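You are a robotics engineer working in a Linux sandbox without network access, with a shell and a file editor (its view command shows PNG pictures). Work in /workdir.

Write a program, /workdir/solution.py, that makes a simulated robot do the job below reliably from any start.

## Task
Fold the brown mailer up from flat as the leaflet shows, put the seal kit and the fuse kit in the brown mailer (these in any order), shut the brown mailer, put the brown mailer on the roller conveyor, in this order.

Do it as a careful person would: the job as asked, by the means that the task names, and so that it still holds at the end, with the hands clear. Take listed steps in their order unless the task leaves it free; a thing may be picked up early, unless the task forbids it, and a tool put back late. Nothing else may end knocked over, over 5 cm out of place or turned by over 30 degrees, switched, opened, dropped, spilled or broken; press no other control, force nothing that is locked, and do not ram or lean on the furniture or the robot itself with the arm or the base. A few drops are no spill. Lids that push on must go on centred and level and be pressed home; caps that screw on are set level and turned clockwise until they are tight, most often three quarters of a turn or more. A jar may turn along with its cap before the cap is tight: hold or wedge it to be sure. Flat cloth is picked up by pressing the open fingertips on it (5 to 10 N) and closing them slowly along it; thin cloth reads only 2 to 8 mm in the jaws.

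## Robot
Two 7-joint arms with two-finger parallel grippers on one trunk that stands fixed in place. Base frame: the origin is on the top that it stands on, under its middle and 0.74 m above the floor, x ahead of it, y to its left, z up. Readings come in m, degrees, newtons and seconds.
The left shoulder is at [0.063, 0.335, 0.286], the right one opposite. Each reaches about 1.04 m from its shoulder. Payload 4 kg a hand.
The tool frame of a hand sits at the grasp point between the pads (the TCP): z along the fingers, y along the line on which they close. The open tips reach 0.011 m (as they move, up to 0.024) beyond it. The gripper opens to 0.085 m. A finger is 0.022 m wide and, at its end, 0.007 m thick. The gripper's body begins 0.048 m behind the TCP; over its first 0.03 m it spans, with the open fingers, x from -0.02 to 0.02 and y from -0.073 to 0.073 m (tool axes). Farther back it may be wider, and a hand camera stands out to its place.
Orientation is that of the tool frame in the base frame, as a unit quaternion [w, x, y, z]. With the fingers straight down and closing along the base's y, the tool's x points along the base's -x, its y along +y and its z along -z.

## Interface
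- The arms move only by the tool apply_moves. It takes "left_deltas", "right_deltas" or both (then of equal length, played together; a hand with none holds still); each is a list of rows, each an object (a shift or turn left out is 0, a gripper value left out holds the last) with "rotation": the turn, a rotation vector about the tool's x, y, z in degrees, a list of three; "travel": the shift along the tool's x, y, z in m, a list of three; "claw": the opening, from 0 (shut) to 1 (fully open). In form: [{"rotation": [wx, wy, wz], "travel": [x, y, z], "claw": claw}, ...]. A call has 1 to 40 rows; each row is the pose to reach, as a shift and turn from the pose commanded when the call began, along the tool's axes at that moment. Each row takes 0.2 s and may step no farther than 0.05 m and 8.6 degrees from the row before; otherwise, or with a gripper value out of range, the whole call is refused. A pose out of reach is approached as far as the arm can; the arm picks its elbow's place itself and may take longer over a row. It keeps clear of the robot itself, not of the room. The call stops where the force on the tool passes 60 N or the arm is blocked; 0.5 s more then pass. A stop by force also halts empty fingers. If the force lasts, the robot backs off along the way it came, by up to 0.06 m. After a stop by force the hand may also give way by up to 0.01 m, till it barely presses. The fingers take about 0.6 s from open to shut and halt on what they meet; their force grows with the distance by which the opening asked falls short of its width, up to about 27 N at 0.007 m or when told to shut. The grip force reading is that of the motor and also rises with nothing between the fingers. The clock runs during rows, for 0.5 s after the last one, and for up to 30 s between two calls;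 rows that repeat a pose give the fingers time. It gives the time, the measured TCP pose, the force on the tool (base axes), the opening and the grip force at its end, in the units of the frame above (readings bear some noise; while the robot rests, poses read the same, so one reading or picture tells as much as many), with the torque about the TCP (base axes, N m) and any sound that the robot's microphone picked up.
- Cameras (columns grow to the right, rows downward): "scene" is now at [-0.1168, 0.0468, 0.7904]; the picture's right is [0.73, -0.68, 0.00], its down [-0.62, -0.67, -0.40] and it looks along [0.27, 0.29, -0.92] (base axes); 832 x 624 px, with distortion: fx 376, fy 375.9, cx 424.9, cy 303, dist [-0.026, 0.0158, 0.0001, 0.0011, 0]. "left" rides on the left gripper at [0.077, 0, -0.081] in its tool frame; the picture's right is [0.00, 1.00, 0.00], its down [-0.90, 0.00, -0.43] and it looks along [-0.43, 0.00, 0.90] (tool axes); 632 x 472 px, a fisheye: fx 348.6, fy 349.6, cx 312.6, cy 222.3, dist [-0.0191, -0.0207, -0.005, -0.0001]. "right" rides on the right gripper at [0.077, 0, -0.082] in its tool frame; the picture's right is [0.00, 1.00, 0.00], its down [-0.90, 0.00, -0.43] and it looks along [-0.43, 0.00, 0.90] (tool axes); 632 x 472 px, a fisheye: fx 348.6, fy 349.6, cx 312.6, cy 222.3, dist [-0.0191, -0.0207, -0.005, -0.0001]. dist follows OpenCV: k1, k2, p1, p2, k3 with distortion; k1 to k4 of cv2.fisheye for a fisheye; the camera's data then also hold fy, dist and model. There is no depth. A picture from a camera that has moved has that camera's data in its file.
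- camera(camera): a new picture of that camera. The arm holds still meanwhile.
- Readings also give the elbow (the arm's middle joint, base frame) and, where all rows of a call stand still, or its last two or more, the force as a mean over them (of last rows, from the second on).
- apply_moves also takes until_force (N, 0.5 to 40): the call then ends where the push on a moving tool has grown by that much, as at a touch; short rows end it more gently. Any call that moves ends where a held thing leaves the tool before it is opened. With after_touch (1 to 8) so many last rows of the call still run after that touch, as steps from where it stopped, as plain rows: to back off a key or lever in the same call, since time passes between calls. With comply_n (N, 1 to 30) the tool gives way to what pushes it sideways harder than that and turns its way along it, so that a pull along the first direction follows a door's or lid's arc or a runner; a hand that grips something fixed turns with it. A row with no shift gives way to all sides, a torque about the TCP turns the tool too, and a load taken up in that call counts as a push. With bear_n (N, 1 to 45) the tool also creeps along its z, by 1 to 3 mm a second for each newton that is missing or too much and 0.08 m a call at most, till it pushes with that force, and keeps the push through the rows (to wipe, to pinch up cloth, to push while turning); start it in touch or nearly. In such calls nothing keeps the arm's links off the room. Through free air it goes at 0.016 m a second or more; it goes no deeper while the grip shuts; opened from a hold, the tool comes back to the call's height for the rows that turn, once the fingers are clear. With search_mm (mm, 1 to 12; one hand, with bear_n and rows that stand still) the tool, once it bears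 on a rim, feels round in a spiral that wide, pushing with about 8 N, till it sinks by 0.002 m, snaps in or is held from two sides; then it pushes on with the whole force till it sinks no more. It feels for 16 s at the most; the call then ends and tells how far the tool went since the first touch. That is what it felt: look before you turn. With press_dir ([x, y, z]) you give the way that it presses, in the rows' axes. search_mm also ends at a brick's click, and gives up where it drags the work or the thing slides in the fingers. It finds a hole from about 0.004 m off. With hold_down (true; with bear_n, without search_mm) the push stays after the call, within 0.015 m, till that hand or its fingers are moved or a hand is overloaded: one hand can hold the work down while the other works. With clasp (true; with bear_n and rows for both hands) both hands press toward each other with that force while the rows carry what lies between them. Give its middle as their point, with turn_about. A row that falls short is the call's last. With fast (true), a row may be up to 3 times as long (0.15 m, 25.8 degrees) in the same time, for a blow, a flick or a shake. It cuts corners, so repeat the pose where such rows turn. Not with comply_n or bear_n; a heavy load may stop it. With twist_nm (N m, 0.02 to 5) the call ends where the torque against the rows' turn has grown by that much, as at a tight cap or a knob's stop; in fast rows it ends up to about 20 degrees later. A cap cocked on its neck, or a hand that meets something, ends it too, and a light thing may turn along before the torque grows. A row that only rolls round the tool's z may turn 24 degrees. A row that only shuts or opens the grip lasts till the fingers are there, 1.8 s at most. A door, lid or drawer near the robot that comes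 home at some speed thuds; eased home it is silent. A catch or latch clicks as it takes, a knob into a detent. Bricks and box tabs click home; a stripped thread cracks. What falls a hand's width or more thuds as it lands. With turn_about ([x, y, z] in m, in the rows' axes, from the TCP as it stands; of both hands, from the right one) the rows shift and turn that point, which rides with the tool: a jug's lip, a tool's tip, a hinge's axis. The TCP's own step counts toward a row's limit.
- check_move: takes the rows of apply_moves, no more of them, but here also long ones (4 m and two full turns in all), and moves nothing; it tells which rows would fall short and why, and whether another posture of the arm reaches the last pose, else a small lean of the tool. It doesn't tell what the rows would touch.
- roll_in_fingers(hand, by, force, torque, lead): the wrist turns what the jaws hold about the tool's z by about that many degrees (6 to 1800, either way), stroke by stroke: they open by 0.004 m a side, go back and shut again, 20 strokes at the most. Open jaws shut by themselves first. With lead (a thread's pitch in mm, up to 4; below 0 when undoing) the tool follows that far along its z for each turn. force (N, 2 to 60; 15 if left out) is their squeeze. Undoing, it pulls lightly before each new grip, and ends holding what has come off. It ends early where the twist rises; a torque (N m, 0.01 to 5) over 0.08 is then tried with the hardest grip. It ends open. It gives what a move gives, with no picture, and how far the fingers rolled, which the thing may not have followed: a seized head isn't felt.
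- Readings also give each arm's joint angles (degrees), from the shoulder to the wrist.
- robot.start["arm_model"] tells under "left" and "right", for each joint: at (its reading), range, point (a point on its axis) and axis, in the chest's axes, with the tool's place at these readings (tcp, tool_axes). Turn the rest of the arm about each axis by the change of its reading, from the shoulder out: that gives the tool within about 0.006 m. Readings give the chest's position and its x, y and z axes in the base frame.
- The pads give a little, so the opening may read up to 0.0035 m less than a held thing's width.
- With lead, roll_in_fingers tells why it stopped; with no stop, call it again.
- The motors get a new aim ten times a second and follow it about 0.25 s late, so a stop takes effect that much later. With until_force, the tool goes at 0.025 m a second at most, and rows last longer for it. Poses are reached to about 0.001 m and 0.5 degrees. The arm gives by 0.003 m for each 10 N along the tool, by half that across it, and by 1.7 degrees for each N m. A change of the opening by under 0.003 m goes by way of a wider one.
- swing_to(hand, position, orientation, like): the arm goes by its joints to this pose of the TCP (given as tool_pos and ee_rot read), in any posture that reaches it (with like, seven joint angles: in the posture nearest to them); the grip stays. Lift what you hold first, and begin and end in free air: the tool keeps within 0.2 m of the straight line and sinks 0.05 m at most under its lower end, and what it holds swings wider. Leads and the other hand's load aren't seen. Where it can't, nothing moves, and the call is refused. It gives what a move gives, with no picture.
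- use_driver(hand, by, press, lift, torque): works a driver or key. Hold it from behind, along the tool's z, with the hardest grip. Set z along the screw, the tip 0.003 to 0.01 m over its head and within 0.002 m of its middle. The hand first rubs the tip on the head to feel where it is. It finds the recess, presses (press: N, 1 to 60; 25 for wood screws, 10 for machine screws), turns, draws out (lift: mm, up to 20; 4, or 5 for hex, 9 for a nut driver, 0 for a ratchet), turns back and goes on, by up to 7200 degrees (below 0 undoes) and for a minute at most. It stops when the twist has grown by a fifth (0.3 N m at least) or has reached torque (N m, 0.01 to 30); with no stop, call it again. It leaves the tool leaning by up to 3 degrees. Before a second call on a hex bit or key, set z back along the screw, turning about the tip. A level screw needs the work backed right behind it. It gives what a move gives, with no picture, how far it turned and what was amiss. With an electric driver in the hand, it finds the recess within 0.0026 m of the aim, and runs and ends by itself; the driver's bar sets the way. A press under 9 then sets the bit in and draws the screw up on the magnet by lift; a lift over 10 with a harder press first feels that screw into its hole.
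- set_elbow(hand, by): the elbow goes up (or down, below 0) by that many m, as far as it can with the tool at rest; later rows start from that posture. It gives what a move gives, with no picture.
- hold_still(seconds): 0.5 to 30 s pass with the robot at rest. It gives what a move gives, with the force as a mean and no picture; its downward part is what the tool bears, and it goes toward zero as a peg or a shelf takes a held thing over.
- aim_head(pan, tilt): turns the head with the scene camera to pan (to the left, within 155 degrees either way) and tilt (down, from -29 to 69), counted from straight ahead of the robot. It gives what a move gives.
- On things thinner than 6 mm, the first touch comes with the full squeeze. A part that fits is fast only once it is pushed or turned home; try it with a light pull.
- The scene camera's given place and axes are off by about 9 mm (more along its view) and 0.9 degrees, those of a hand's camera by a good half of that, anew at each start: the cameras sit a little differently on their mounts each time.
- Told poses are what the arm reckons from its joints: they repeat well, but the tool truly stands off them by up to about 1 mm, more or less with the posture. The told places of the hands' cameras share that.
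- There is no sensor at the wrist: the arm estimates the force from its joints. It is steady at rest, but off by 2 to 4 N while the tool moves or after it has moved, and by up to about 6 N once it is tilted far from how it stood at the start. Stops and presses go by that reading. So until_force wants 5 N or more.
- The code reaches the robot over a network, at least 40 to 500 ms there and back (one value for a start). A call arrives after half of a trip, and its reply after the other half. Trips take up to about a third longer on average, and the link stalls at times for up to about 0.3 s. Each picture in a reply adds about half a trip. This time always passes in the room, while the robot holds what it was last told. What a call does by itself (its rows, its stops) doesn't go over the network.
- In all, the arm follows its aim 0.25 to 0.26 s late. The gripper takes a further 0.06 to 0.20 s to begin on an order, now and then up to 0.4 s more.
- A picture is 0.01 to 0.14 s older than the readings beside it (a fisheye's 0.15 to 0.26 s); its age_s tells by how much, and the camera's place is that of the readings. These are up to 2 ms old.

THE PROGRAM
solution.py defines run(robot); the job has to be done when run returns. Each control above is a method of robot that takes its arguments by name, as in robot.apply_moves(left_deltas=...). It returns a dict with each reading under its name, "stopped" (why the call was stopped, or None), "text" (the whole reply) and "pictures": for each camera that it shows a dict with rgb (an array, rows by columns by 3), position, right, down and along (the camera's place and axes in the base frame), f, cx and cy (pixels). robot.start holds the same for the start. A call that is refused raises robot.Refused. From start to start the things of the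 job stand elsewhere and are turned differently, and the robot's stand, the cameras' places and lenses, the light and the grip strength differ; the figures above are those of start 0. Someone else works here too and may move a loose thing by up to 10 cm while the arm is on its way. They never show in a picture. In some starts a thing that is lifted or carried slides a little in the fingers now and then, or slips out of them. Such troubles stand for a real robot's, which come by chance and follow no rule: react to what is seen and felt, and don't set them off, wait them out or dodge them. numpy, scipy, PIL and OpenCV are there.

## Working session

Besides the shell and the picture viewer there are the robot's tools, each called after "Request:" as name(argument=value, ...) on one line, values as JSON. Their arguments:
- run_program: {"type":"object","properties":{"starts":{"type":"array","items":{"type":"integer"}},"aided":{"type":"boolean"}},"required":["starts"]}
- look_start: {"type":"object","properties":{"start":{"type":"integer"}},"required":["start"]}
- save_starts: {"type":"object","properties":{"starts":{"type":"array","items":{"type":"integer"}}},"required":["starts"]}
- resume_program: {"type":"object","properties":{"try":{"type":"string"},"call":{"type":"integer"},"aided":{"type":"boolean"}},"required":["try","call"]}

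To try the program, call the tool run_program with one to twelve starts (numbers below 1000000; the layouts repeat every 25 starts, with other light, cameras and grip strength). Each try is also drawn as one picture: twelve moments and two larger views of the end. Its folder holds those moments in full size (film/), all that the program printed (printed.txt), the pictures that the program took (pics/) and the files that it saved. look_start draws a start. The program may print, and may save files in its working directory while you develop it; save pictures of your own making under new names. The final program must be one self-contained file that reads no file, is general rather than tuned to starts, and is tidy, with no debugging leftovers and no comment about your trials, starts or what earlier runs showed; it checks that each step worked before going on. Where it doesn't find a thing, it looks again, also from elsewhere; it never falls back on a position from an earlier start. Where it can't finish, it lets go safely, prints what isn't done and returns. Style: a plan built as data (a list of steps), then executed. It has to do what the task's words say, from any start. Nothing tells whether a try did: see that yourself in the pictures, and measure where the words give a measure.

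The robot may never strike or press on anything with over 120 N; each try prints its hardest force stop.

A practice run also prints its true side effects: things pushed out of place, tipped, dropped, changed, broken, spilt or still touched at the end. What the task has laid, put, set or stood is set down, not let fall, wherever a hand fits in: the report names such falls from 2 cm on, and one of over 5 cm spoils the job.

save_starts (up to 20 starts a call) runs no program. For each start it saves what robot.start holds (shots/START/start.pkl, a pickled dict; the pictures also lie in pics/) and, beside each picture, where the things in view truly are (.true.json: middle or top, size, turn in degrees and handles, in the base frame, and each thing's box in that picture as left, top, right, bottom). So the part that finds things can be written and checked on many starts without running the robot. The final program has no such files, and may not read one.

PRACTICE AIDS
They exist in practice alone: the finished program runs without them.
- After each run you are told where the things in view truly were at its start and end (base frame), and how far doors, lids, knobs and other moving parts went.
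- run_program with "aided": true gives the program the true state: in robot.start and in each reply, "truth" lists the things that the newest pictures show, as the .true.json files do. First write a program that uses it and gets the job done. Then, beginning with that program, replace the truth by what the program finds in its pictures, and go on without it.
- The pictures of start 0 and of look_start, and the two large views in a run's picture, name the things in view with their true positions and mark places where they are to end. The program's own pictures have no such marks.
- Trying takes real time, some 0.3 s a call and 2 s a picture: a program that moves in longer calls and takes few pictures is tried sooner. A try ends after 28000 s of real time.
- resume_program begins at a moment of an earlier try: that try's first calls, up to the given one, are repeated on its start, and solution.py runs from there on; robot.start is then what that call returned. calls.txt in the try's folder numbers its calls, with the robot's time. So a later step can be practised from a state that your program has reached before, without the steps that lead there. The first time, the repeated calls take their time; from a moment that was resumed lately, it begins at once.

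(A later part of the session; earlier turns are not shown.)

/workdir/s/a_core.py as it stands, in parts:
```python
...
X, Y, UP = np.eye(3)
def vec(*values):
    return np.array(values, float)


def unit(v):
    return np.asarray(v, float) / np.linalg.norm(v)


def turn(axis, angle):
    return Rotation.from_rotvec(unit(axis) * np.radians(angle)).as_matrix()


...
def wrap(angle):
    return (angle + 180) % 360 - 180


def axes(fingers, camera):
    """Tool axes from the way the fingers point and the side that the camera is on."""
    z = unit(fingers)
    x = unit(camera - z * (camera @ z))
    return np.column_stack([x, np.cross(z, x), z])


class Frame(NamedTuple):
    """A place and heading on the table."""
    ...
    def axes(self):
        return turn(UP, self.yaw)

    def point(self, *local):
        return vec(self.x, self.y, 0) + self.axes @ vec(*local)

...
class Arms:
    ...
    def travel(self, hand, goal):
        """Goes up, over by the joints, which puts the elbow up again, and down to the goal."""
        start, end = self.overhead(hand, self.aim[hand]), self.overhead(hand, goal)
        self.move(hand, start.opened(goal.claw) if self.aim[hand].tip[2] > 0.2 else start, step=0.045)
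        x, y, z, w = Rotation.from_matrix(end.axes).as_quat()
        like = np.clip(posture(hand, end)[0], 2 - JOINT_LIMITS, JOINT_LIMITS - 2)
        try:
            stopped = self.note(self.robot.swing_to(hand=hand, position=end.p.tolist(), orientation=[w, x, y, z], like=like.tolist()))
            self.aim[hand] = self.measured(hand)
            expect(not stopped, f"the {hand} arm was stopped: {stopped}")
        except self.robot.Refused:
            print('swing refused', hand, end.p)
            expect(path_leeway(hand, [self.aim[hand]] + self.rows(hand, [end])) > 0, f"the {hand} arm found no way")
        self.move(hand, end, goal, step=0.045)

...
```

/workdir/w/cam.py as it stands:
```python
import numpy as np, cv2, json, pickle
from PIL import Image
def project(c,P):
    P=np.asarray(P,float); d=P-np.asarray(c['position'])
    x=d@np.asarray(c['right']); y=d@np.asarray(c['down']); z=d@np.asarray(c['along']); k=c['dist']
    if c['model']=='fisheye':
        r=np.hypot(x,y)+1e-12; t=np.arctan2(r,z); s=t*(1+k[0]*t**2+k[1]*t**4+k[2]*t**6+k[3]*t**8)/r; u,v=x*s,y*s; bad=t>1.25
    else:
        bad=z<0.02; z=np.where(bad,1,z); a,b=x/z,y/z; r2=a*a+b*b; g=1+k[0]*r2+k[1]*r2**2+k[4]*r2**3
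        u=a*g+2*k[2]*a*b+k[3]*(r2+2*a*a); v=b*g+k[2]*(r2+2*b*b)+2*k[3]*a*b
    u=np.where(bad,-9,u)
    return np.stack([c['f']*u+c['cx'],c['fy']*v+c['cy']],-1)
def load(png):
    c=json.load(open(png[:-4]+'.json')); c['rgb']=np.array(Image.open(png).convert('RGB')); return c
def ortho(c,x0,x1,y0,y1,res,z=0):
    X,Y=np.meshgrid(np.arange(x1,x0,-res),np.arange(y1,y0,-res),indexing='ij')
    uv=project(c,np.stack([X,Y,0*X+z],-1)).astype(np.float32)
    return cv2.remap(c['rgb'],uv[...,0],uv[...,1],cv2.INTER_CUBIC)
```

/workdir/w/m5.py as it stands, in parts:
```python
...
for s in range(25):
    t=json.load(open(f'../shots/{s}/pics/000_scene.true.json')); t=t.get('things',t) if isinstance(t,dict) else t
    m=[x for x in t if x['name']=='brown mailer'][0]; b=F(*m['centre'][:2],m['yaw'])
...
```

View /workdir/w/a.png

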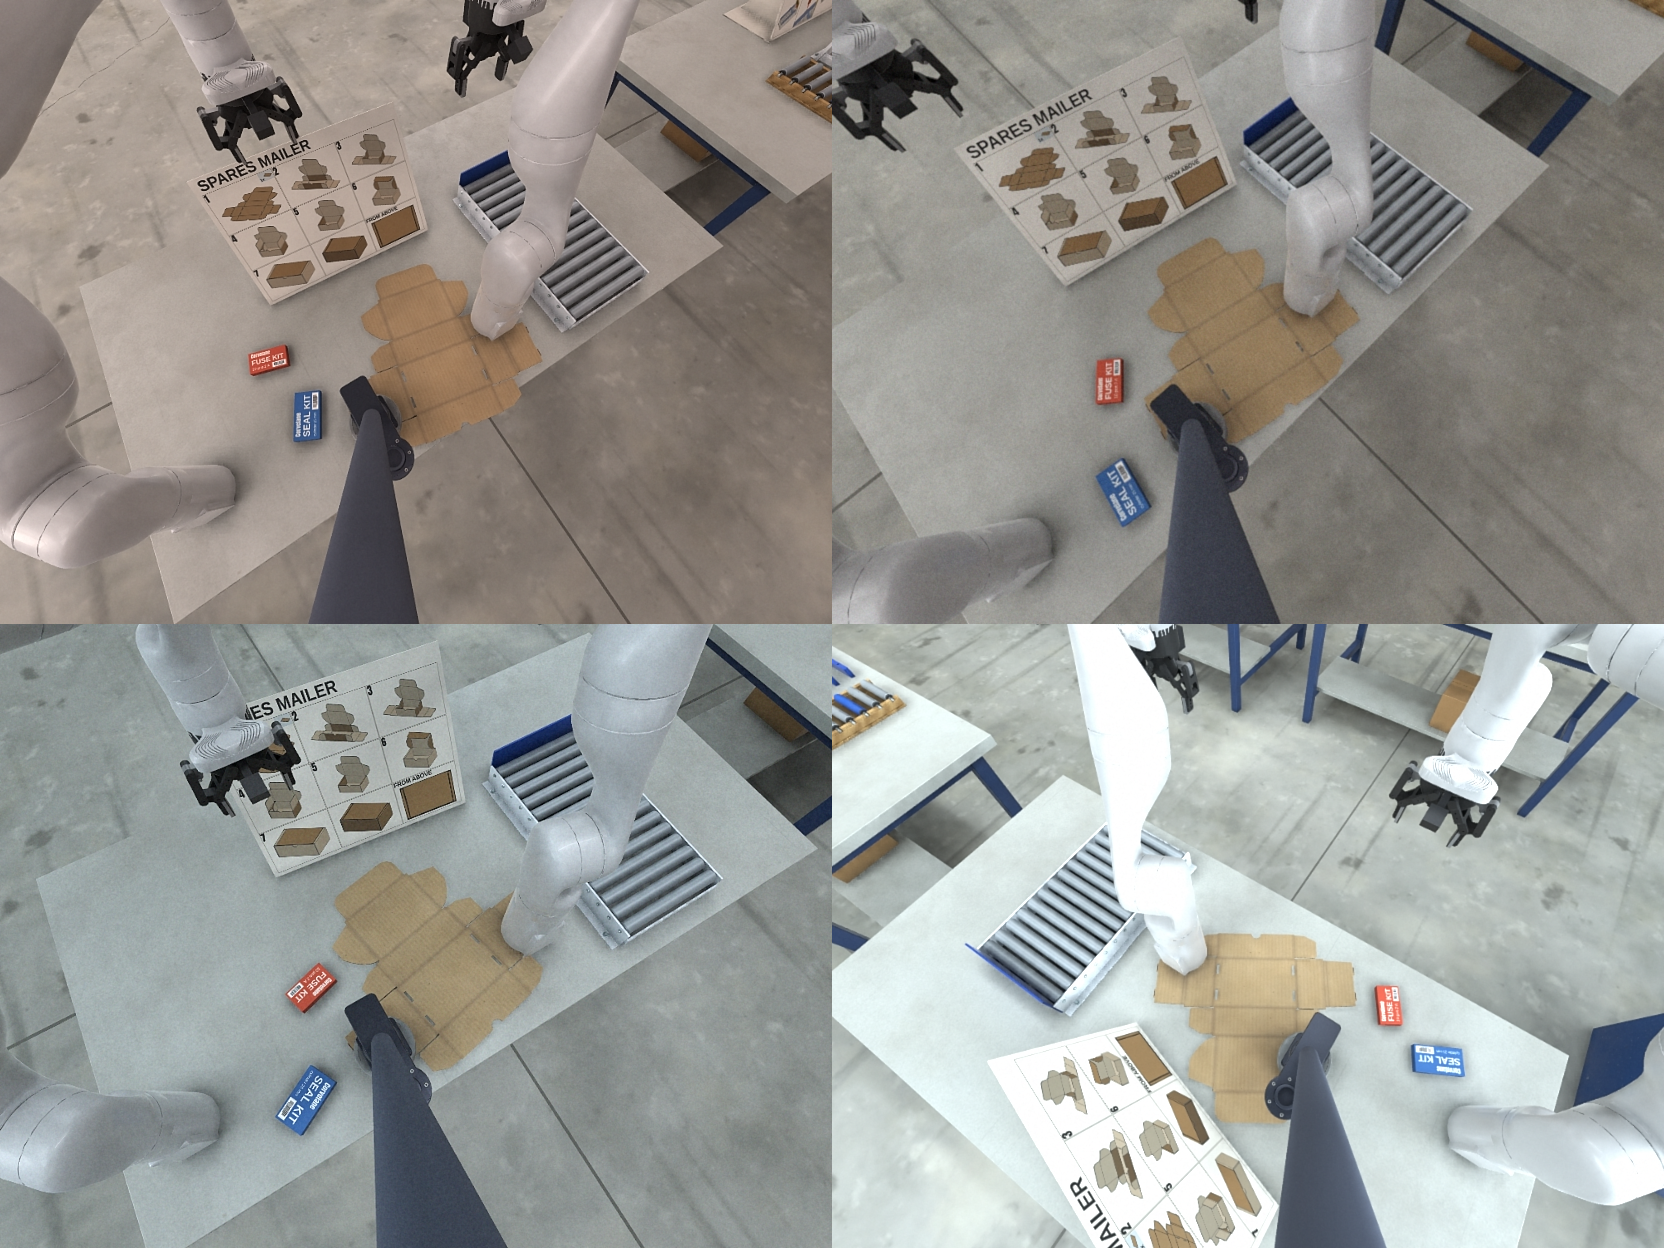

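```bash
cd /workdir; python3 - <<'E'
import sys; sys.path.insert(0,'w')
from cam import *
ims=[]
for s in (2,3,19):
    c=load(f'shots/{s}/pics/000_scene.png'); res=0.0018; im=ortho(c,-0.2,0.7,-0.55,0.5,res).copy()
    for x in np.arange(-0.1,0.7,0.1):
        r=int((0.7-x)/res); cv2.line(im,(0,r),(im.shape[1],r),(255,255,0),1); cv2.putText(im,f'{x:.1f}',(2,r-2),0,0.45,(255,255,0))
    for y in np.arange(-0.5,0.5,0.1):
        q=int((0.5-y)/res); cv2.line(im,(q,0),(q,im.shape[0]),(255,255,0),1); cv2.putText(im,f'{y:.1f}',(q+2,12),0,0.45,(255,255,0))
    ims.append(im)
    T=json.load(open(f'shots/{s}/pics/000_scene.true.json')); T=T['things'] if isinstance(T,dict) else T
    for t in T:
        if 'mailer ' not in t['name'] and 'dispatch' not in t['name']: print(s,{k:v for k,v in t.items() if k in('name','centre','top','size','yaw','tilt')})
Image.fromarray(np.hstack(ims)).save('w/a.png')
E
```

```text
2 {'name': 'brown mailer', 'centre': [0.007, -0.169, 0.002], 'size': [0.176, 0.108, 0.003], 'yaw': -101.0, 'tilt': 0}
2 {'name': 'seal kit', 'centre': [0.086, 0.112, 0.009], 'size': [0.095, 0.052, 0.017], 'yaw': -26.0, 'tilt': 0}
2 {'name': 'fuse kit', 'centre': [0.235, 0.134, 0.009], 'size': [0.08, 0.046, 0.017], 'yaw': -106.0, 'tilt': 0}
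2 {'name': 'roller conveyor', 'top': [0.165, -0.575, 0.05], 'size': [0.216, 0.43], 'yaw': -90.0}
2 {'name': 'leaflet', 'centre': [0.442, -0.133, 0.133], 'size': [0.42, 0.193, 0.265], 'yaw': -93.0, 'tilt': 0}
3 {'name': 'brown mailer', 'centre': [0.033, -0.165, 0.002], 'size': [0.176, 0.108, 0.003], 'yaw': -100.0, 'tilt': 0}
3 {'name': 'seal kit', 'centre': [0.016, 0.155, 0.009], 'size': [0.095, 0.052, 0.017], 'yaw': -8.0, 'tilt': 0}
3 {'name': 'fuse kit', 'centre': [0.182, 0.06, 0.009], 'size': [0.08, 0.046, 0.017], 'yaw': -37.0, 'tilt': 0}
3 {'name': 'roller conveyor', 'top': [0.165, -0.575, 0.05], 'size': [0.216, 0.43], 'yaw': -90.0}
3 {'name': 'leaflet', 'centre': [0.468, -0.208, 0.133], 'size': [0.42, 0.193, 0.265], 'yaw': -98.0, 'tilt': 0}
19 {'name': 'brown mailer', 'centre': [0.049, -0.164, 0.002], 'size': [0.176, 0.108, 0.003], 'yaw': -79.0, 'tilt': 0}
19 {'name': 'seal kit', 'centre': [-0.004, 0.151, 0.009], 'size': [0.095, 0.052, 0.017], 'yaw': 118.0, 'tilt': 0}
19 {'name': 'fuse kit', 'centre': [0.161, 0.064, 0.009], 'size': [0.08, 0.046, 0.017], 'yaw': 106.0, 'tilt': 0}
19 {'name': 'roller conveyor', 'top': [0.165, -0.575, 0.05], 'size': [0.216, 0.43], 'yaw': -90.0}
19 {'name': 'leaflet', 'centre': [0.475, -0.188, 0.133], 'size': [0.42, 0.193, 0.265], 'yaw': -95.0, 'tilt': 0}
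```

View /workdir/w/a.png

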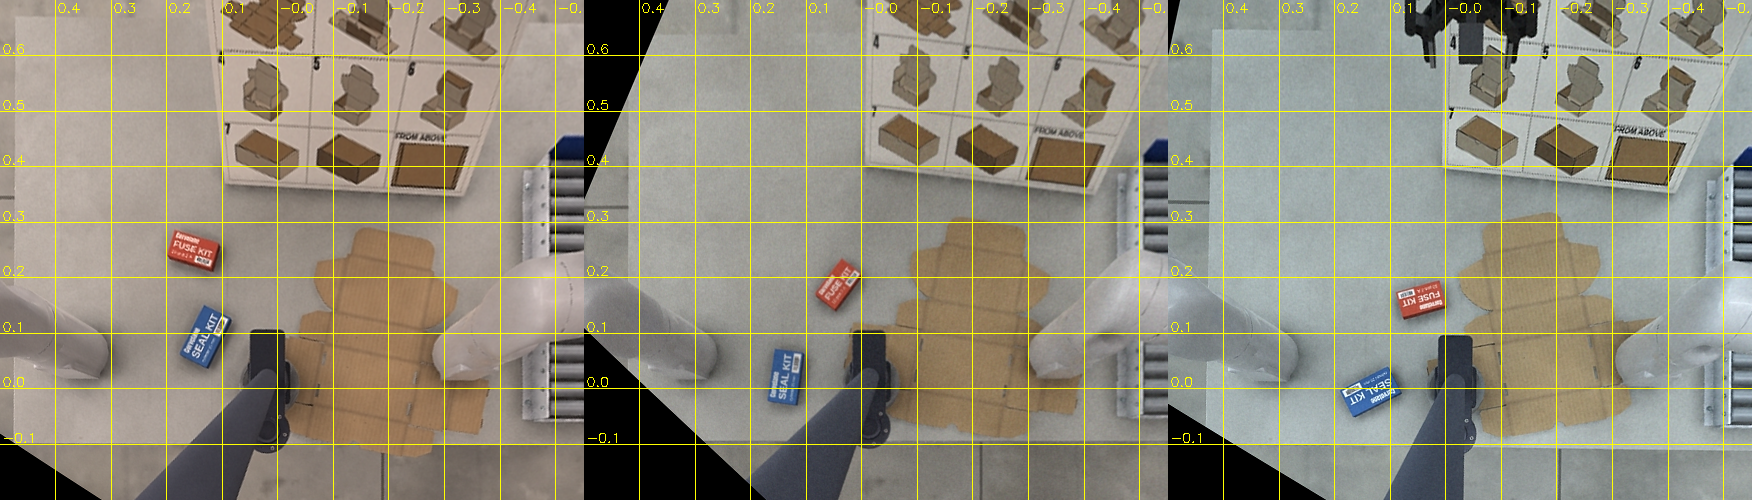

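```bash
cd /workdir; mkdir -p old; cp -r s old/s_2350
cat > s/b_model.py <<'E'


# ---------------------------------------------------------------- the shapes of the things

CARD = 0.003
FLOOR_X, FLOOR_Y = 0.088, 0.054
WALL, LID, TUCK = 0.0585, 0.1048, 0.052
SIDE_WALL, RIM, INNER_WALL = 0.059, 0.0067, 0.0558
EAR_X, WING_X = 0.085, 0.0765
DOUBLE_WALL = 0.0097


class Sheet(NamedTuple):
    """Points round the middle plane of a flat piece, the way out of it at each, and half its thickness as a vector."""
    points: np.ndarray
    outward: np.ndarray
    half: np.ndarray

    @staticmethod
    def within(corners, thickness):
        corners = np.array([(x, y, thickness / 2) for x, y in corners])
        points, outward = [], []
        for a, b in zip(corners, np.roll(corners, -1, axis=0)):
            count, out = int(np.linalg.norm(b - a) / 0.006) + 1, unit(np.cross(b - a, UP))
            points += [a + (b - a) * (k + 0.5) / count for k in range(count)]
            outward += [out * np.sign(out @ (a - corners.mean(axis=0)))] * count
        return Sheet(np.array(points), np.array(outward), np.tile(UP * thickness / 2, (len(points), 1)))

    def moved(self, spin, shift):
        return Sheet(self.points @ spin.T + shift, self.outward @ spin.T, self.half @ spin.T)


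def blank_panels():
    """For each panel of the flat blank: the one it hangs on, a point of its crease, the way from there, and its sheet."""
    def panel(parent, crease, way, corners):
        return parent, vec(*crease, CARD / 2), way, Sheet.within(corners, CARD)

    def across(*half):
        return [*half, *((-x, y) for x, y in half[::-1])]

    lid_y, tuck_y, rim_x = FLOOR_Y + WALL, FLOOR_Y + WALL + LID, FLOOR_X + SIDE_WALL
    ear = ((EAR_X, 0.0565), (0.133, 0.0565), (0.133, 0.095), (0.125, 0.103), (0.108, 0.1105), (EAR_X, 0.1105))
    wing = ((WING_X, 0.115), (0.09, 0.118), (0.105, 0.13), (0.118, 0.145), (0.127, 0.162), (0.127, 0.19), (WING_X, 0.211))
    panels = {
        "floor": panel(None, (0, 0), Y, across((FLOOR_X, -FLOOR_Y), (FLOOR_X, FLOOR_Y))),
        "front": panel("floor", (0, -FLOOR_Y), -Y, across((EAR_X, -FLOOR_Y), (EAR_X, -lid_y))),
        "back": panel("floor", (0, FLOOR_Y), Y, across((EAR_X, FLOOR_Y), (EAR_X, lid_y))),
        "lid": panel("back", (0, lid_y), Y, across((WING_X, lid_y), (WING_X, tuck_y))),
        "tuck": panel("lid", (0, tuck_y), Y, across((0.071, tuck_y), (0.071, 0.25), (0.066, 0.263), (0.052, tuck_y + TUCK)))}
    for side in (1, -1):
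        panels["wing", side] = panel("lid", (side * WING_X, 0), side * X, [(side * x, y) for x, y in wing])
        for wall, name in ((-1, "front"), (1, "back")):
            panels[name + " ear", side] = panel(name, (side * EAR_X, 0), side * X, [(side * x, wall * y) for x, y in ear])
        for name, parent, near, length, half in (("outer", "floor", FLOOR_X, SIDE_WALL, 0.055), ("rim", ("outer", side), rim_x, RIM, 0.051),
                                                 ("inner", ("rim", side), rim_x + RIM, INNER_WALL, 0.0505)):
            corners = [(side * x, y) for x, y in ((near, -half), (near + length, -half), (near + length, half), (near, half))]
            panels[name, side] = panel(parent, (side * near, 0), side * X, corners)
    return panels


PANELS = blank_panels()


def mailer_sheets(folds):
    """The mailer's panels in its own frame, with each crease folded by its angle in `folds`."""
    placed = {None: (np.eye(3), np.zeros(3))}
    for name, (parent, crease, way, _) in PANELS.items():
        (spin, shift), fold = placed[parent], turn(np.cross(way, UP), folds.get(name, 0))
        placed[name] = spin @ fold, shift + spin @ (crease - fold @ crease)
    return [sheet.moved(*placed[name]) for name, (*_, sheet) in PANELS.items()]


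class Colour(NamedTuple):
    """A range of hues and the least saturation."""
    hue: float
    spread: float
    saturation: float


class Kit(NamedTuple):
    name: str
    length: float
    width: float
    colour: Colour

    def sheets(self, base=0.0):
        corners = [(x * self.length / 2, y * self.width / 2) for x, y in ((1, 1), (-1, 1), (-1, -1), (1, -1))]
        return [Sheet.within(corners, KIT_HEIGHT).moved(np.eye(3), base * UP)]


BROWN = Colour(36, 17, 0.17)
KIT_HEIGHT = 0.017
FUSE_KIT = Kit("fuse kit", 0.08, 0.046, Colour(4, 14, 0.35))
SEAL_KIT = Kit("seal kit", 0.095, 0.052, Colour(215, 22, 0.33))
E
cat > s/b_vision.py <<'E'


# ---------------------------------------------------------------- seeing

def sample(image, pixels):
    pixels = pixels.astype(np.float32)
    return cv2.remap(image, pixels[..., 0], pixels[..., 1], cv2.INTER_LINEAR)


def placed(sheets, frame):
    """All the sheets as one, set down at a frame."""
    return Sheet(*map(np.vstack, zip(*sheets))).moved(frame.axes, frame.point(0, 0, 0))


class View:
    """A picture, balanced so that the table is grey. A mount is a camera's error: a shift and a turn in its own axes."""

    def __init__(self, camera, picture, grey):
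        self.camera, self.picture = camera, picture
        self.rgb = cv2.GaussianBlur(np.float32(picture["rgb"] / grey), (0, 0), 0.6)
        self.hsv = cv2.cvtColor(self.rgb, cv2.COLOR_RGB2HSV)

    def mask(self, colour):
        hue, saturation, value = cv2.split(self.hsv)
        return np.float32((abs(wrap(hue - colour.hue)) < colour.spread) & (saturation > colour.saturation) & (value > 0.12))

    def project(self, points, mount):
        told = self.picture
        local = (points - told["position"]) @ np.column_stack([told["right"], told["down"], told["along"]])
        x, y, z = np.moveaxis((local - mount[:3]) @ Rotation.from_rotvec(mount[3:]).as_matrix(), -1, 0)
        if told["model"] == "fisheye":
            radius = np.hypot(x, y) + 1e-9
            angle = np.minimum(np.arctan2(radius, z), 1.4)
            scale = angle * np.polyval([*told["dist"][::-1], 1], angle ** 2) / radius
            u, v = x * scale, y * scale
        else:
            k1, k2, p1, p2, k3 = told["dist"]
            a, b = x / np.maximum(z, 0.01), y / np.maximum(z, 0.01)
            square = np.minimum(a * a + b * b, 4)
            scale = np.polyval([k3, k2, k1, 1], square)
            u, v = a * scale + 2 * p1 * a * b + p2 * (square + 2 * a * a), b * scale + 2 * p2 * a * b + p1 * (square + 2 * b * b)
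        return np.stack([told["f"] * u + told["cx"], told["fy"] * v + told["cy"]], axis=-1)

    def outline(self, sheets, frame, mount):
        """Which points of a shape lie on its outline here: their numbers, faces, pixels and outward normals."""
        shape = placed(sheets, frame)
        middle = self.project(shape.points, mount)
        along, out, face = (self.project(shape.points + 1e-3 * way, mount) - middle
                            for way in (np.cross(shape.half, shape.outward), shape.outward, shape.half))
        normals = along[:, ::-1] * (1, -1) / (np.linalg.norm(along, axis=1, keepdims=True) + 1e-12)
        normals *= np.sign(np.sum(normals * out, axis=1, keepdims=True))
        faces = np.sign(np.sum(normals * face, axis=1, keepdims=True))
        pixels = self.project(shape.points + faces * shape.half, mount)
        covered, ends = np.zeros(self.rgb.shape[:2], np.uint8), np.cumsum([len(sheet.points) for sheet in sheets])[:-1]
        for side in (1, -1):
            for loop in np.split(self.project(shape.points + side * shape.half, mount), ends):
                cv2.fillPoly(covered, [np.int32(np.clip(loop, -2000, 2000) * 8)], 1, shift=3)
        beyond = sample(covered, pixels[:, None] + normals[:, None] * vec(2, 3.5, 5)[:, None]).any(axis=1)
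        framed = np.all((pixels > 6) & (pixels < np.subtract(covered.shape[::-1], 6)), axis=1)
        numbers = np.flatnonzero(framed & ~beyond)
        return numbers, faces[numbers], pixels[numbers], normals[numbers]

    def edges(self, colour, pixels, normals, reach):
        """Where a colour ends along each normal, within `reach` pixels, and whether it does so at all."""
        steps = np.arange(-reach - 3, reach + 3.1, 0.5)
        inside = sample(self.mask(colour), pixels[:, None] + normals[:, None] * steps[:, None])
        windows = np.lib.stride_tricks.sliding_window_view(inside, 13, axis=1)
        drop = windows @ (np.sign(np.arange(6, -7, -1)) / 6)
        best = np.argmax(drop - 0.3 * abs(steps[6:-6]) / reach, axis=1)
        rough = pixels + normals * steps[6:-6][best, None]
        weights = unit(cv2.cvtColor(np.float32([[[colour.hue, 1, 1]]]), cv2.COLOR_HSV2RGB)[0, 0] @ (np.eye(3) - 1 / 3))
        for _ in range(2):
            line = sample(self.rgb, rough[:, None] + normals[:, None] * np.linspace(-SPAN, SPAN, 11)[:, None])
            if MODE == 0:
                line = (line @ weights)[..., None]
            line = line - line[:, -1:]
            part = np.sum(line * line[:, :1], axis=2) / (np.sum(line[:, :1] ** 2, axis=2) + 1e-9)
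            rough = rough + normals * (np.clip(part, 0, 1).sum(axis=1, keepdims=True) - 5.5) * SPAN / 5
        return rough, drop[np.arange(len(best)), best] > 0.6

    def agreement(self, sheets, frame, colour, mount):
        """How many outline points lie on the colour's edge, and how many lie amid the colour; the rest are hidden."""
        _, _, pixels, normals = self.outline(sheets, frame, mount)
        if not len(pixels):
            return 0, 0
        inner, outer = sample(self.mask(colour), pixels[:, None] + normals[:, None] * vec(-2.5, 2.5)[:, None]).T > 0.5
        return np.sum(inner & ~outer), np.sum(outer)

    def from_above(self, image, mount, height=0.0):
        """The image laid flat on the grid."""
        return sample(image, self.project(GRID + height * UP, mount))


MODE, SPAN = 0, 2.5
CELL = 0.004
GRID = np.stack(np.meshgrid(np.arange(-0.4, 0.8, CELL), np.arange(-0.9, 0.9, CELL), 0.0, indexing="ij"), axis=-1)[:, :, 0]


def search(view, mount, sheets, colour, near, yaws, distance):
    """The frame, within `distance` of `near`, at which a shape best covers a patch of its colour, and how well (up to 1)."""
    seen, eye, found = view.from_above(view.mask(colour), mount), vec(*view.picture["position"]), []
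    ends = np.cumsum([len(sheet.points) for sheet in sheets])[:-1]
    far = np.hypot(GRID[..., 0] - near.x, GRID[..., 1] - near.y) > distance
    for yaw in yaws:
        points = placed(sheets, near._replace(yaw=yaw)).points
        cells = ((eye + (points - eye) * eye[2] / (eye[2] - points[:, 2:]))[:, :2] - (near.x, near.y)) / CELL
        centre = int(abs(cells).max()) + 5
        stamp = np.zeros((2 * centre + 1,) * 2, np.uint8)
        for loop in np.split(cells[:, ::-1] + centre, ends):
            cv2.fillPoly(stamp, [np.int32(loop * 8)], 1, shift=3)
        ring = cv2.dilate(stamp, np.ones((9, 9))) - cv2.dilate(stamp, np.ones((3, 3)))
        score = cv2.filter2D(seen, -1, stamp / stamp.sum() - ring / ring.sum(), borderType=cv2.BORDER_CONSTANT) - 9 * far
        cell = np.unravel_index(score.argmax(), score.shape)
        found.append((score[cell], Frame(*GRID[cell][:2], yaw)))
    return max(found)[::-1]


def fit(views, colour, model, values, spreads, reaches=(10, 5, 3)):
    """Adjusts `values`, each held loosely within its spread, till the model's outline lies on the colour's edge.

    `model` turns values into the sheets, their frame and the cameras' mounts.
    """
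    prior = values = vec(*values)
    for reach in reaches:
        sheets, frame, mounts = model(values)
        matches = []
        for view in views:
            numbers, faces, pixels, normals = view.outline(sheets, frame, mounts[view.camera])
            if len(numbers):
                edges, found = view.edges(colour, pixels, normals, reach)
                matches.append((view, numbers[found], faces[found], edges[found], normals[found]))

        def misses(scaled):
            sheets, frame, mounts = model(prior + scaled * spreads)
            shape = placed(sheets, frame)
            gaps = np.concatenate([[], *(np.sum((view.project(shape.points[numbers] + faces * shape.half[numbers], mounts[view.camera]) - edges) * normals, axis=1)
                                         for view, numbers, faces, edges, normals in matches)])
            width = reach / 4
            return np.concatenate([np.sign(gaps) * width * np.sqrt(np.log1p((gaps / width) ** 2)), scaled])

        values = prior + least_squares(misses, (values - prior) / spreads, method="lm", max_nfev=12 * len(values), xtol=1e-4, ftol=1e-4).x * spreads
    return values
E
cat > w/v.py <<'E'
import sys,json,pickle,glob,time,types,numpy as np,cv2
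sys.path.insert(0,'/workdir/w')
from PIL import Image
V=types.ModuleType('V'); exec(''.join(open(f).read() for f in ['/workdir/s/a_core.py','/workdir/s/b_model.py','/workdir/s/b_vision.py']),V.__dict__)
np.set_printoptions(suppress=True,precision=2,linewidth=200)
def load(png):
    c=json.load(open(png[:-4]+'.json')); c['rgb']=np.array(Image.open(png).convert('RGB')); return c
def things(p):
    T=json.load(open(p)) if isinstance(p,str) else p; T=T['things'] if isinstance(T,dict) else T
    return {t['name']:t for t in T}
def grey(p):
    a=p['rgb'].reshape(-1,3); return np.median(a[a.min(1)>60],0)
def tf(t): return V.Frame(*t['centre'][:2],t['yaw'])
def err(a,b,sym=360): return np.array([1000*(a.x-b.x),1000*(a.y-b.y),(a.yaw-b.yaw+sym/2)%sym-sym/2])
def draw(view,sheets,frame,mount,colour,sc=2,pad=30):
    n,f,px,nm=view.outline(sheets,frame,mount); e,ok=view.edges(colour,px,nm,3)
    im=cv2.resize(view.picture['rgb'],None,fx=sc,fy=sc,interpolation=cv2.INTER_CUBIC)
    for p,q,o in zip(px,e,ok):
        cv2.circle(im,tuple(np.int32(((p+.5)*sc-.5)*4)),3,(0,255,0) if o else (255,0,0),-1,cv2.LINE_AA,2)
    lo=np.maximum(0,px.min(0)-pad).astype(int)*sc; hi=(px.max(0)+pad).astype(int)*sc
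    return im[lo[1]:hi[1],lo[0]:hi[0]]
def sheet(ims,cols,w,h):
    W=np.zeros((h*((len(ims)+cols-1)//cols),w*cols,3),np.uint8)
    for j,im in enumerate(ims):
        k=min(1,w/im.shape[1],h/im.shape[0]); im=cv2.resize(im,None,fx=k,fy=k,interpolation=cv2.INTER_AREA)[:h,:w]
        W[j//cols*h:j//cols*h+im.shape[0],j%cols*w:j%cols*w+im.shape[1]]=im
    Image.fromarray(W).save('/workdir/w/a.png')
Z=np.zeros(6)
E
cat > w/v1.py <<'E'
from v import *
F=V.Frame
for s in range(25):
    p=load(f'/workdir/shots/{s}/pics/000_scene.png'); T=things(f'/workdir/shots/{s}/pics/000_scene.true.json'); v=V.View('scene',p,grey(p)); t0=time.time()
    sh=V.mailer_sheets({}); f,q=V.search(v,Z,sh,V.BROWN,F(0.15,0,0),range(0,360,6),0.6)
    g=F(*V.fit([v],V.BROWN,lambda x:(sh,F(*x),{'scene':Z}),f,V.vec(.05,.05,20)))
    out=f"{s:2d} {q:.2f} {err(g,tf(T['brown mailer'])).round(1)} {v.agreement(sh,g,V.BROWN,Z)}"
    for k in (V.FUSE_KIT,V.SEAL_KIT):
        sh=k.sheets(); f,q=V.search(v,Z,sh,k.colour,F(0.15,0,0),range(0,180,10),0.6)
        g=F(*V.fit([v],k.colour,lambda x:(sh,F(*x),{'scene':Z}),f,V.vec(.05,.05,20),(5,3)))
        out+=f" | {q:.2f} {err(g,tf(T[k.name]),180).round(0)} {v.agreement(sh,g,k.colour,Z)}"
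    print(out.replace('np.int64',''),round(time.time()-t0,1))
E
cd w; python3 v1.py
```

```text
 0 0.91 [-20.    8.6  -0.7] ((175), (0)) | 0.65 [-21.  14.  -2.] ((39), (0)) | 0.70 [-24.  16.  -0.] ((44), (0)) 0.7
 1 0.89 [ 5.4 11.2  0.3] ((211), (0)) | 0.73 [ 3. 16. -4.] ((41), (0)) | 0.70 [  74. -251.   16.] ((17), (13)) 0.6
 2 0.89 [0.3 7.4 0. ] ((172), (42)) | 0.72 [11. 16. -2.] ((36), (0)) | 0.75 [ 6. 17. -2.] ((41), (0)) 0.7
 3 0.84 [  4.4 -16.2   0.2] ((218), (0)) | 0.65 [  4. -19.  -1.] ((41), (0)) | 0.69 [  5. -20.   1.] ((49), (0)) 0.6
 4 0.89 [-4.2 10.9  0.7] ((224), (0)) | 0.73 [-1. 18. -1.] ((35), (0)) | 0.73 [ 316. -374.   69.] ((30), (18)) 0.7
 5 0.82 [6.8 7.7 0.1] ((191), (1)) | 0.72 [11.  7. -1.] ((37), (0)) | 0.74 [12.  9. -0.] ((48), (0)) 0.7
 6 0.88 [-14.3  -5.   -0.8] ((231), (0)) | 0.71 [-14.   1.  -2.] ((38), (0)) | 0.71 [-15.  -1.  -2.] ((41), (0)) 0.7
 7 0.77 [13.   1.4 -0.7] ((239), (5)) | 0.70 [11.  0. -1.] ((35), (0)) | 0.76 [14. -0. -2.] ((41), (0)) 0.6
 8 0.90 [ -9.  -15.   -1.1] ((237), (23)) | 0.76 [-12. -17.  -1.] ((36), (0)) | 0.80 [-10. -18.  -1.] ((41), (0)) 0.7
 9 0.87 [-4.   8.  -0.1] ((245), (1)) | 0.77 [-2.  8. -1.] ((36), (0)) | 0.73 [-1.  7. -1.] ((43), (0)) 0.7
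10 0.91 [ 9.6 14.5 -1.7] ((168), (60)) | 0.69 [-3. 11. -1.] ((36), (0)) | 0.71 [ 2.  9. -2.] ((48), (0)) 0.7
11 0.93 [-5.9 -7.3  0.7] ((229), (1)) | 0.75 [ 0. -9.  0.] ((38), (0)) | 0.75 [-1. -6.  0.] ((42), (0)) 0.7
12 0.83 [2.  3.6 0.4] ((196), (0)) | 0.63 [ 5.  6. -0.] ((35), (0)) | 0.66 [ 7.  8. -1.] ((44), (0)) 0.7
13 0.88 [-3.4 17.8  0.5] ((227), (0)) | 0.70 [ 4. 14. -0.] ((35), (0)) | 0.70 [ 4. 17.  1.] ((40), (0)) 0.7
14 0.82 [-5.1 11.1 -0.1] ((223), (0)) | 0.70 [-3. 16. -2.] ((36), (0)) | 0.75 [-5. 14. -2.] ((47), (0)) 0.7
15 0.78 [-2.6 11.6 -0.1] ((206), (0)) | 0.66 [ 1. 19. -2.] ((35), (0)) | 0.67 [-3. 17. -1.] ((37), (0)) 0.7
16 0.84 [-6.7  4.8  0.2] ((197), (2)) | 0.69 [-3.  2.  0.] ((35), (0)) | 0.73 [-2.  5. -1.] ((48), (0)) 0.7
17 0.84 [-0.1 11.8 -0.4] ((214), (0)) | 0.74 [ 1. 13. -0.] ((42), (0)) | 0.73 [ 3. 12. -1.] ((44), (0)) 0.7
18 0.89 [-13.4   5.4   1.5] ((227), (0)) | 0.71 [-7.  8.  0.] ((34), (0)) | 0.72 [-5.  4.  1.] ((40), (0)) 0.7
19 0.82 [ -6.6 -18.   -0.4] ((204), (1)) | 0.71 [ -2. -20.  -1.] ((35), (0)) | 0.72 [ -1. -17.  -2.] ((45), (0)) 0.7
20 0.83 [ 7.4 -1.  -1.1] ((202), (0)) | 0.65 [ 3.  1. -3.] ((37), (0)) | 0.72 [  89. -331.   52.] ((17), (6)) 0.7
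21 0.93 [ 7.  27.2 -0.1] ((223), (22)) | 0.69 [10. 28. -1.] ((35), (0)) | 0.70 [10. 27. -0.] ((45), (0)) 0.7
22 0.90 [ 13.1 -17.9   0.2] ((226), (6)) | 0.69 [ 16. -20.  -1.] ((42), (0)) | 0.75 [ 18. -21.  -0.] ((50), (0)) 0.7
23 0.91 [-9.9  3.1 -1. ] ((222), (3)) | 0.65 [-11.   2.  -1.] ((36), (0)) | 0.74 [-12.   3.  -0.] ((47), (0)) 0.7
24 0.93 [ 9.  -2.9 -0.9] ((269), (0)) | 0.66 [ 5.  0. -3.] ((30), (0)) | 0.74 [ 1. -1. -3.] ((47), (0)) 0.6
```

```bash
cd /workdir; sed -i 's|stamp / stamp.sum() - ring / ring.sum()|stamp / stamp.sum() - 2 * ring / ring.sum()|' s/b_vision.py
cat > w/v2.py <<'E'
from v import *
F=V.Frame; sh=V.mailer_sheets({})
def best_truth(T):
    # refine yaw/centre from the parts' pivots/centres
    b=tf(T['brown mailer']); loc={'tuck flap':(0,0.2432),'lid':(0,0.1648),'right inner wall':(0.182,0),'left inner wall':(-0.182,0),'front wall':(0,-0.0833),'back wall':(0,0.0833),'right outer wall':(0.1177,0),'left outer wall':(-0.1177,0),'right wall top':(0.1507,0),'left wall top':(-0.1507,0)}
    A=[(v,T['brown mailer '+k]['centre'][:2]) for k,v in loc.items() if 'brown mailer '+k in T]
    r=V.least_squares(lambda x:np.concatenate([F(*x).point(*v,0)[:2]-c for v,c in A]+[x[:2]-np.array(b[:2])]),b); return F(*r.x)
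def calib(views,guess):
    names=sorted({v.camera for v in views})
    def model(x): return sh,F(*x[:3]),{n:x[3+6*i:9+6*i] for i,n in enumerate(names)}
    sp=np.concatenate([[.03,.03,3]]+[[.006]*3+[.012]*3 for n in names])
    x=V.fit(views,V.BROWN,model,[*guess]+[0]*6*len(names),sp,(24,12,5,3,3)); return model(x)[1:]
for V.MODE,V.SPAN in ((0,2.5),(1,2.5),(0,3.5)):
  print('mode',V.MODE,V.SPAN)
  for s in (12,2,20,5):
    D=pickle.load(open(f'/workdir/runs/030_start{s}/views.pkl','rb')); st=pickle.load(open(f'/workdir/shots/{s}/start.pkl','rb'))
    G={n:grey(p) for n,p in st['pictures'].items()}
    vs=[V.View(d.get('name','scene'),d,G[d.get('name','scene')]) for d in D[1:]]; T=things(D[-1]['truth']); tb=best_truth(T); sc=vs[-1]
    f,q=V.search(sc,Z,sh,V.BROWN,F(0.15,0,0),range(0,360,6),0.6)
    g=F(*V.fit([sc],V.BROWN,lambda x:(sh,F(*x),{'scene':Z}),f,V.vec(.05,.05,20)))
    for idx in ((0,1,2,3,4,5,6),(0,1,3,6),(0,2,4,5,6)):
        t0=time.time(); b,M=calib([vs[i] for i in idx],g); out=f"{s:2d} {len(idx)} {err(b,tb).round(1)} sc {(M['scene'][:3]*1000).round(1)} {np.degrees(M['scene'][3:])}"
        for k in (V.FUSE_KIT,V.SEAL_KIT):
            ks=k.sheets(); f,q=V.search(sc,M['scene'],ks,k.colour,F(0.15,0,0),range(0,180,10),0.6)
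            h=F(*V.fit([sc],k.colour,lambda x:(ks,F(*x),M),f,V.vec(.05,.05,20),(5,3))); out+=f" | {err(h,tf(T[k.name]),180).round(1)}"
        print(out,round(time.time()-t0,1))
        if len(idx)==7 and V.MODE==0 and V.SPAN==2.5:
            print('    ',[tuple(map(int,v.agreement(sh,b,V.BROWN,M[v.camera]))) for v in vs],G)
            if s==12: sheet([draw(v,sh,b,M[v.camera],V.BROWN) for v in (vs[0],vs[1],vs[4],sc)],2,800,700)
E
cd w; python3 v2.py
```

```text
mode 0 2.5
12 7 [ 0.4 -1.8 -0.5] sc [-3.   6.3 -4.1] [0.21 0.54 0.65] | [ 0.5 -1.4 -1.1] | [ 0.2  0.6 -1.4] 0.7
     [(146, 0), (183, 0), (179, 0), (173, 1), (169, 1), (180, 1), (197, 0)] {'scene': array([192., 198., 194.]), 'right': array([156., 157., 151.]), 'left': array([157., 164., 159.])}
12 4 [-0.6 -1.4 -0. ] sc [-2.6  6.7 -4.3] [0.19 0.4  0.27] | [ 1.4 -0.3 -0.8] | [ 2.   1.3 -1. ] 0.6
12 5 [ 0.2 -1.6 -0.1] sc [-2.5  6.6 -4.1] [0.22 0.44 0.3 ] | [ 2.  -0.7 -0.9] | [ 2.5  1.  -1. ] 0.6
 2 7 [0.2 0.4 0.1] sc [ 3.8  1.8 18.6] [ 0.07  0.37 -0.38] | [ 1.1  0.2 -2. ] | [ 0.9  1.4 -0.7] 0.7
     [(159, 0), (190, 0), (199, 0), (162, 0), (195, 0), (183, 5), (207, 0)] {'scene': array([150., 137., 129.]), 'right': array([153., 150., 145.]), 'left': array([128., 143., 148.])}
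 2 4 [ 0.4  0.2 -0.2] sc [ 3.6  1.6 18.7] [ 0.09  0.44 -0.16] | [ 2.6 -0.8 -2.3] | [ 2.2  0.9 -1. ] 0.6
 2 5 [0.1 0.4 0.1] sc [ 3.8  1.8 18.5] [ 0.07  0.37 -0.38] | [ 1.1  0.3 -2. ] | [ 0.9  1.5 -0.7] 0.6
20 7 [ 0.6 -0.5 -0.1] sc [-4.   6.3  3.7] [ 0.01 -0.09 -0.88] | [ 0.7  1.6 -2. ] | [ 110.5 -318.1   78.2] 0.8
     [(178, 4), (195, 0), (197, 1), (193, 2), (195, 0), (188, 0), (200, 0)] {'scene': array([147., 148., 149.]), 'right': array([150., 153., 152.]), 'left': array([148., 145., 137.])}
20 4 [ 0.  -0.8 -0. ] sc [-4.   6.7  3.5] [-0.01 -0.12 -0.95] | [ 0.5  1.2 -1.9] | [ 110.8 -318.3   78.3] 0.6
20 5 [ 0.8 -0.4 -0.1] sc [-4.   6.4  3.8] [ 0.02 -0.09 -0.91] | [ 1.   1.7 -1.9] | [ 110.8 -317.7   78.8] 0.6
 5 7 [ 0.1 -0.1  0.3] sc [ 1.5 11.8 -1.4] [ 0.18 -0.03  0.36] | [ 1.8  1.4 -1.6] | [ 2.5  1.5 -0.7] 0.7
     [(204, 0), (172, 0), (193, 0), (202, 0), (171, 0), (185, 0), (209, 0)] {'scene': array([143., 142., 138.]), 'right': array([141., 143., 141.]), 'left': array([152., 155., 152.])}
 5 4 [-0.2 -0.2  0.2] sc [ 1.  11.9 -1.5] [ 0.17 -0.02  0.46] | [ 0.5  1.6 -1.6] | [ 1.6  1.3 -0.8] 0.6
 5 5 [ 0.2 -0.1  0.3] sc [ 1.4 11.7 -1.3] [ 0.18 -0.03  0.39] | [ 1.7  1.5 -1.6] | [ 2.5  1.5 -0.7] 0.6
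mode 1 2.5
12 7 [ 0.4 -1.5 -0.4] sc [-2.4  4.4 -3. ] [0.07 0.5  0.66] | [-0.7  0.3  0.2] | [-0.4  1.5 -0.7] 0.7
12 4 [-0.6 -1.1 -0. ] sc [-2.2  4.8 -3.1] [0.06 0.37 0.29] | [0.2 1.4 0.5] | [ 1.3  2.3 -0.3] 0.6
12 5 [ 0.1 -1.4 -0.1] sc [-1.9  4.7 -3. ] [0.08 0.41 0.32] | [0.8 1.  0.5] | [ 1.8  1.9 -0.3] 0.6
 2 7 [0.2 0.4 0.1] sc [ 4.6  1.2 20.1] [ 0.03  0.33 -0.4 ] | [-0.8 -0.7  0.1] | [ 0.2 -0.3 -0.7] 0.7
 2 4 [ 0.5  0.3 -0.1] sc [ 4.5  1.1 20.4] [ 0.05  0.39 -0.15] | [ 0.7 -2.  -0.2] | [ 1.7 -0.9 -1. ] 0.6
 2 5 [0.2 0.5 0.1] sc [ 4.6  1.2 20.1] [ 0.03  0.34 -0.34] | [-0.5 -0.9  0.1] | [ 0.5 -0.3 -0.7] 0.6
20 7 [ 0.6 -0.3 -0.1] sc [-2.4  3.4  4.6] [-0.18 -0.18 -0.86] | [ 1.5  2.  -1.3] | [ 110.4 -316.9   79.4] 0.7
20 4 [ 0.  -0.6 -0. ] sc [-2.3  3.8  4.4] [-0.2  -0.2  -0.94] | [ 1.3  1.5 -1.3] | [ 111.2 -317.3   77.8] 0.6
20 5 [ 0.8 -0.2 -0.1] sc [-2.3  3.3  4.7] [-0.17 -0.18 -0.87] | [ 1.6  2.2 -1.3] | [ 111.  -317.    77.9] 0.6
 5 7 [ 0.1 -0.1  0.4] sc [0.2 9.3 1.2] [0.04 0.08 0.27] | [ 2.5  3.3 -1. ] | [ 1.4  3.5 -0.1] 0.7
 5 4 [-0.1 -0.3  0.2] sc [-0.3  9.4  1. ] [0.04 0.1  0.4 ] | [ 1.   3.1 -1.7] | [ 0.3  3.2 -0.3] 0.6
 5 5 [ 0.2 -0.1  0.3] sc [0.  9.3 1.2] [0.04 0.09 0.3 ] | [ 2.3  3.5 -0.9] | [ 1.3  3.5 -0.1] 0.7
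mode 0 3.5
12 7 [ 0.4 -1.8 -0.5] sc [-2.9  6.3 -4. ] [0.2  0.54 0.69] | [ 0.2 -1.4 -1.6] | [-0.1  0.6 -1.6] 0.7
12 4 [-0.6 -1.4 -0. ] sc [-2.5  6.7 -4.2] [0.19 0.39 0.27] | [ 1.2 -0.2 -1.2] | [ 2.   1.4 -1.2] 0.6
12 5 [ 0.1 -1.7 -0.1] sc [-2.3  6.6 -4. ] [0.21 0.43 0.32] | [ 1.6 -0.6 -1.3] | [ 2.3  1.1 -1.3] 0.6
 2 7 [0.2 0.4 0.1] sc [ 3.8  1.8 18.3] [ 0.08  0.37 -0.37] | [ 1.3  0.4 -2.5] | [ 0.8  1.6 -1.5] 0.7
 2 4 [ 0.4  0.2 -0.1] sc [ 3.7  1.7 18.5] [ 0.09  0.43 -0.16] | [ 2.7 -0.6 -2.7] | [ 2.1  1.1 -1.7] 0.6
 2 5 [0.2 0.5 0.1] sc [ 3.8  1.9 18.3] [ 0.08  0.37 -0.35] | [ 1.4  0.4 -2.5] | [ 0.9  1.7 -1.5] 0.6
20 7 [ 0.6 -0.5 -0.1] sc [-4.1  6.4  3.7] [ 0.02 -0.08 -0.86] | [ 0.9  1.5 -2.4] | [ 111.3 -320.7   77.9] 0.7
20 4 [ 0.1 -0.8 -0. ] sc [-4.   6.8  3.5] [-0.01 -0.11 -0.95] | [ 0.8  1.1 -2.3] | [ 110.5 -317.8   78.9] 0.6
20 5 [ 0.8 -0.4 -0.1] sc [-4.   6.4  3.8] [ 0.02 -0.09 -0.91] | [ 1.3  1.6 -2.4] | [ 110.6 -317.4   78.9] 0.6
 5 7 [ 0.1 -0.2  0.3] sc [ 1.5 12.2 -1.3] [ 0.2  -0.04  0.37] | [ 1.8  1.6 -2. ] | [ 2.9  1.  -1.2] 0.7
 5 4 [-0.2 -0.3  0.2] sc [ 1.1 12.3 -1.5] [ 0.2  -0.03  0.47] | [ 0.8  1.7 -2. ] | [ 2.   0.9 -1.3] 0.6
 5 5 [ 0.2 -0.1  0.2] sc [ 1.4 12.1 -1.3] [ 0.21 -0.03  0.41] | [ 1.6  1.7 -2. ] | [ 2.7  1.  -1.3] 0.6
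```

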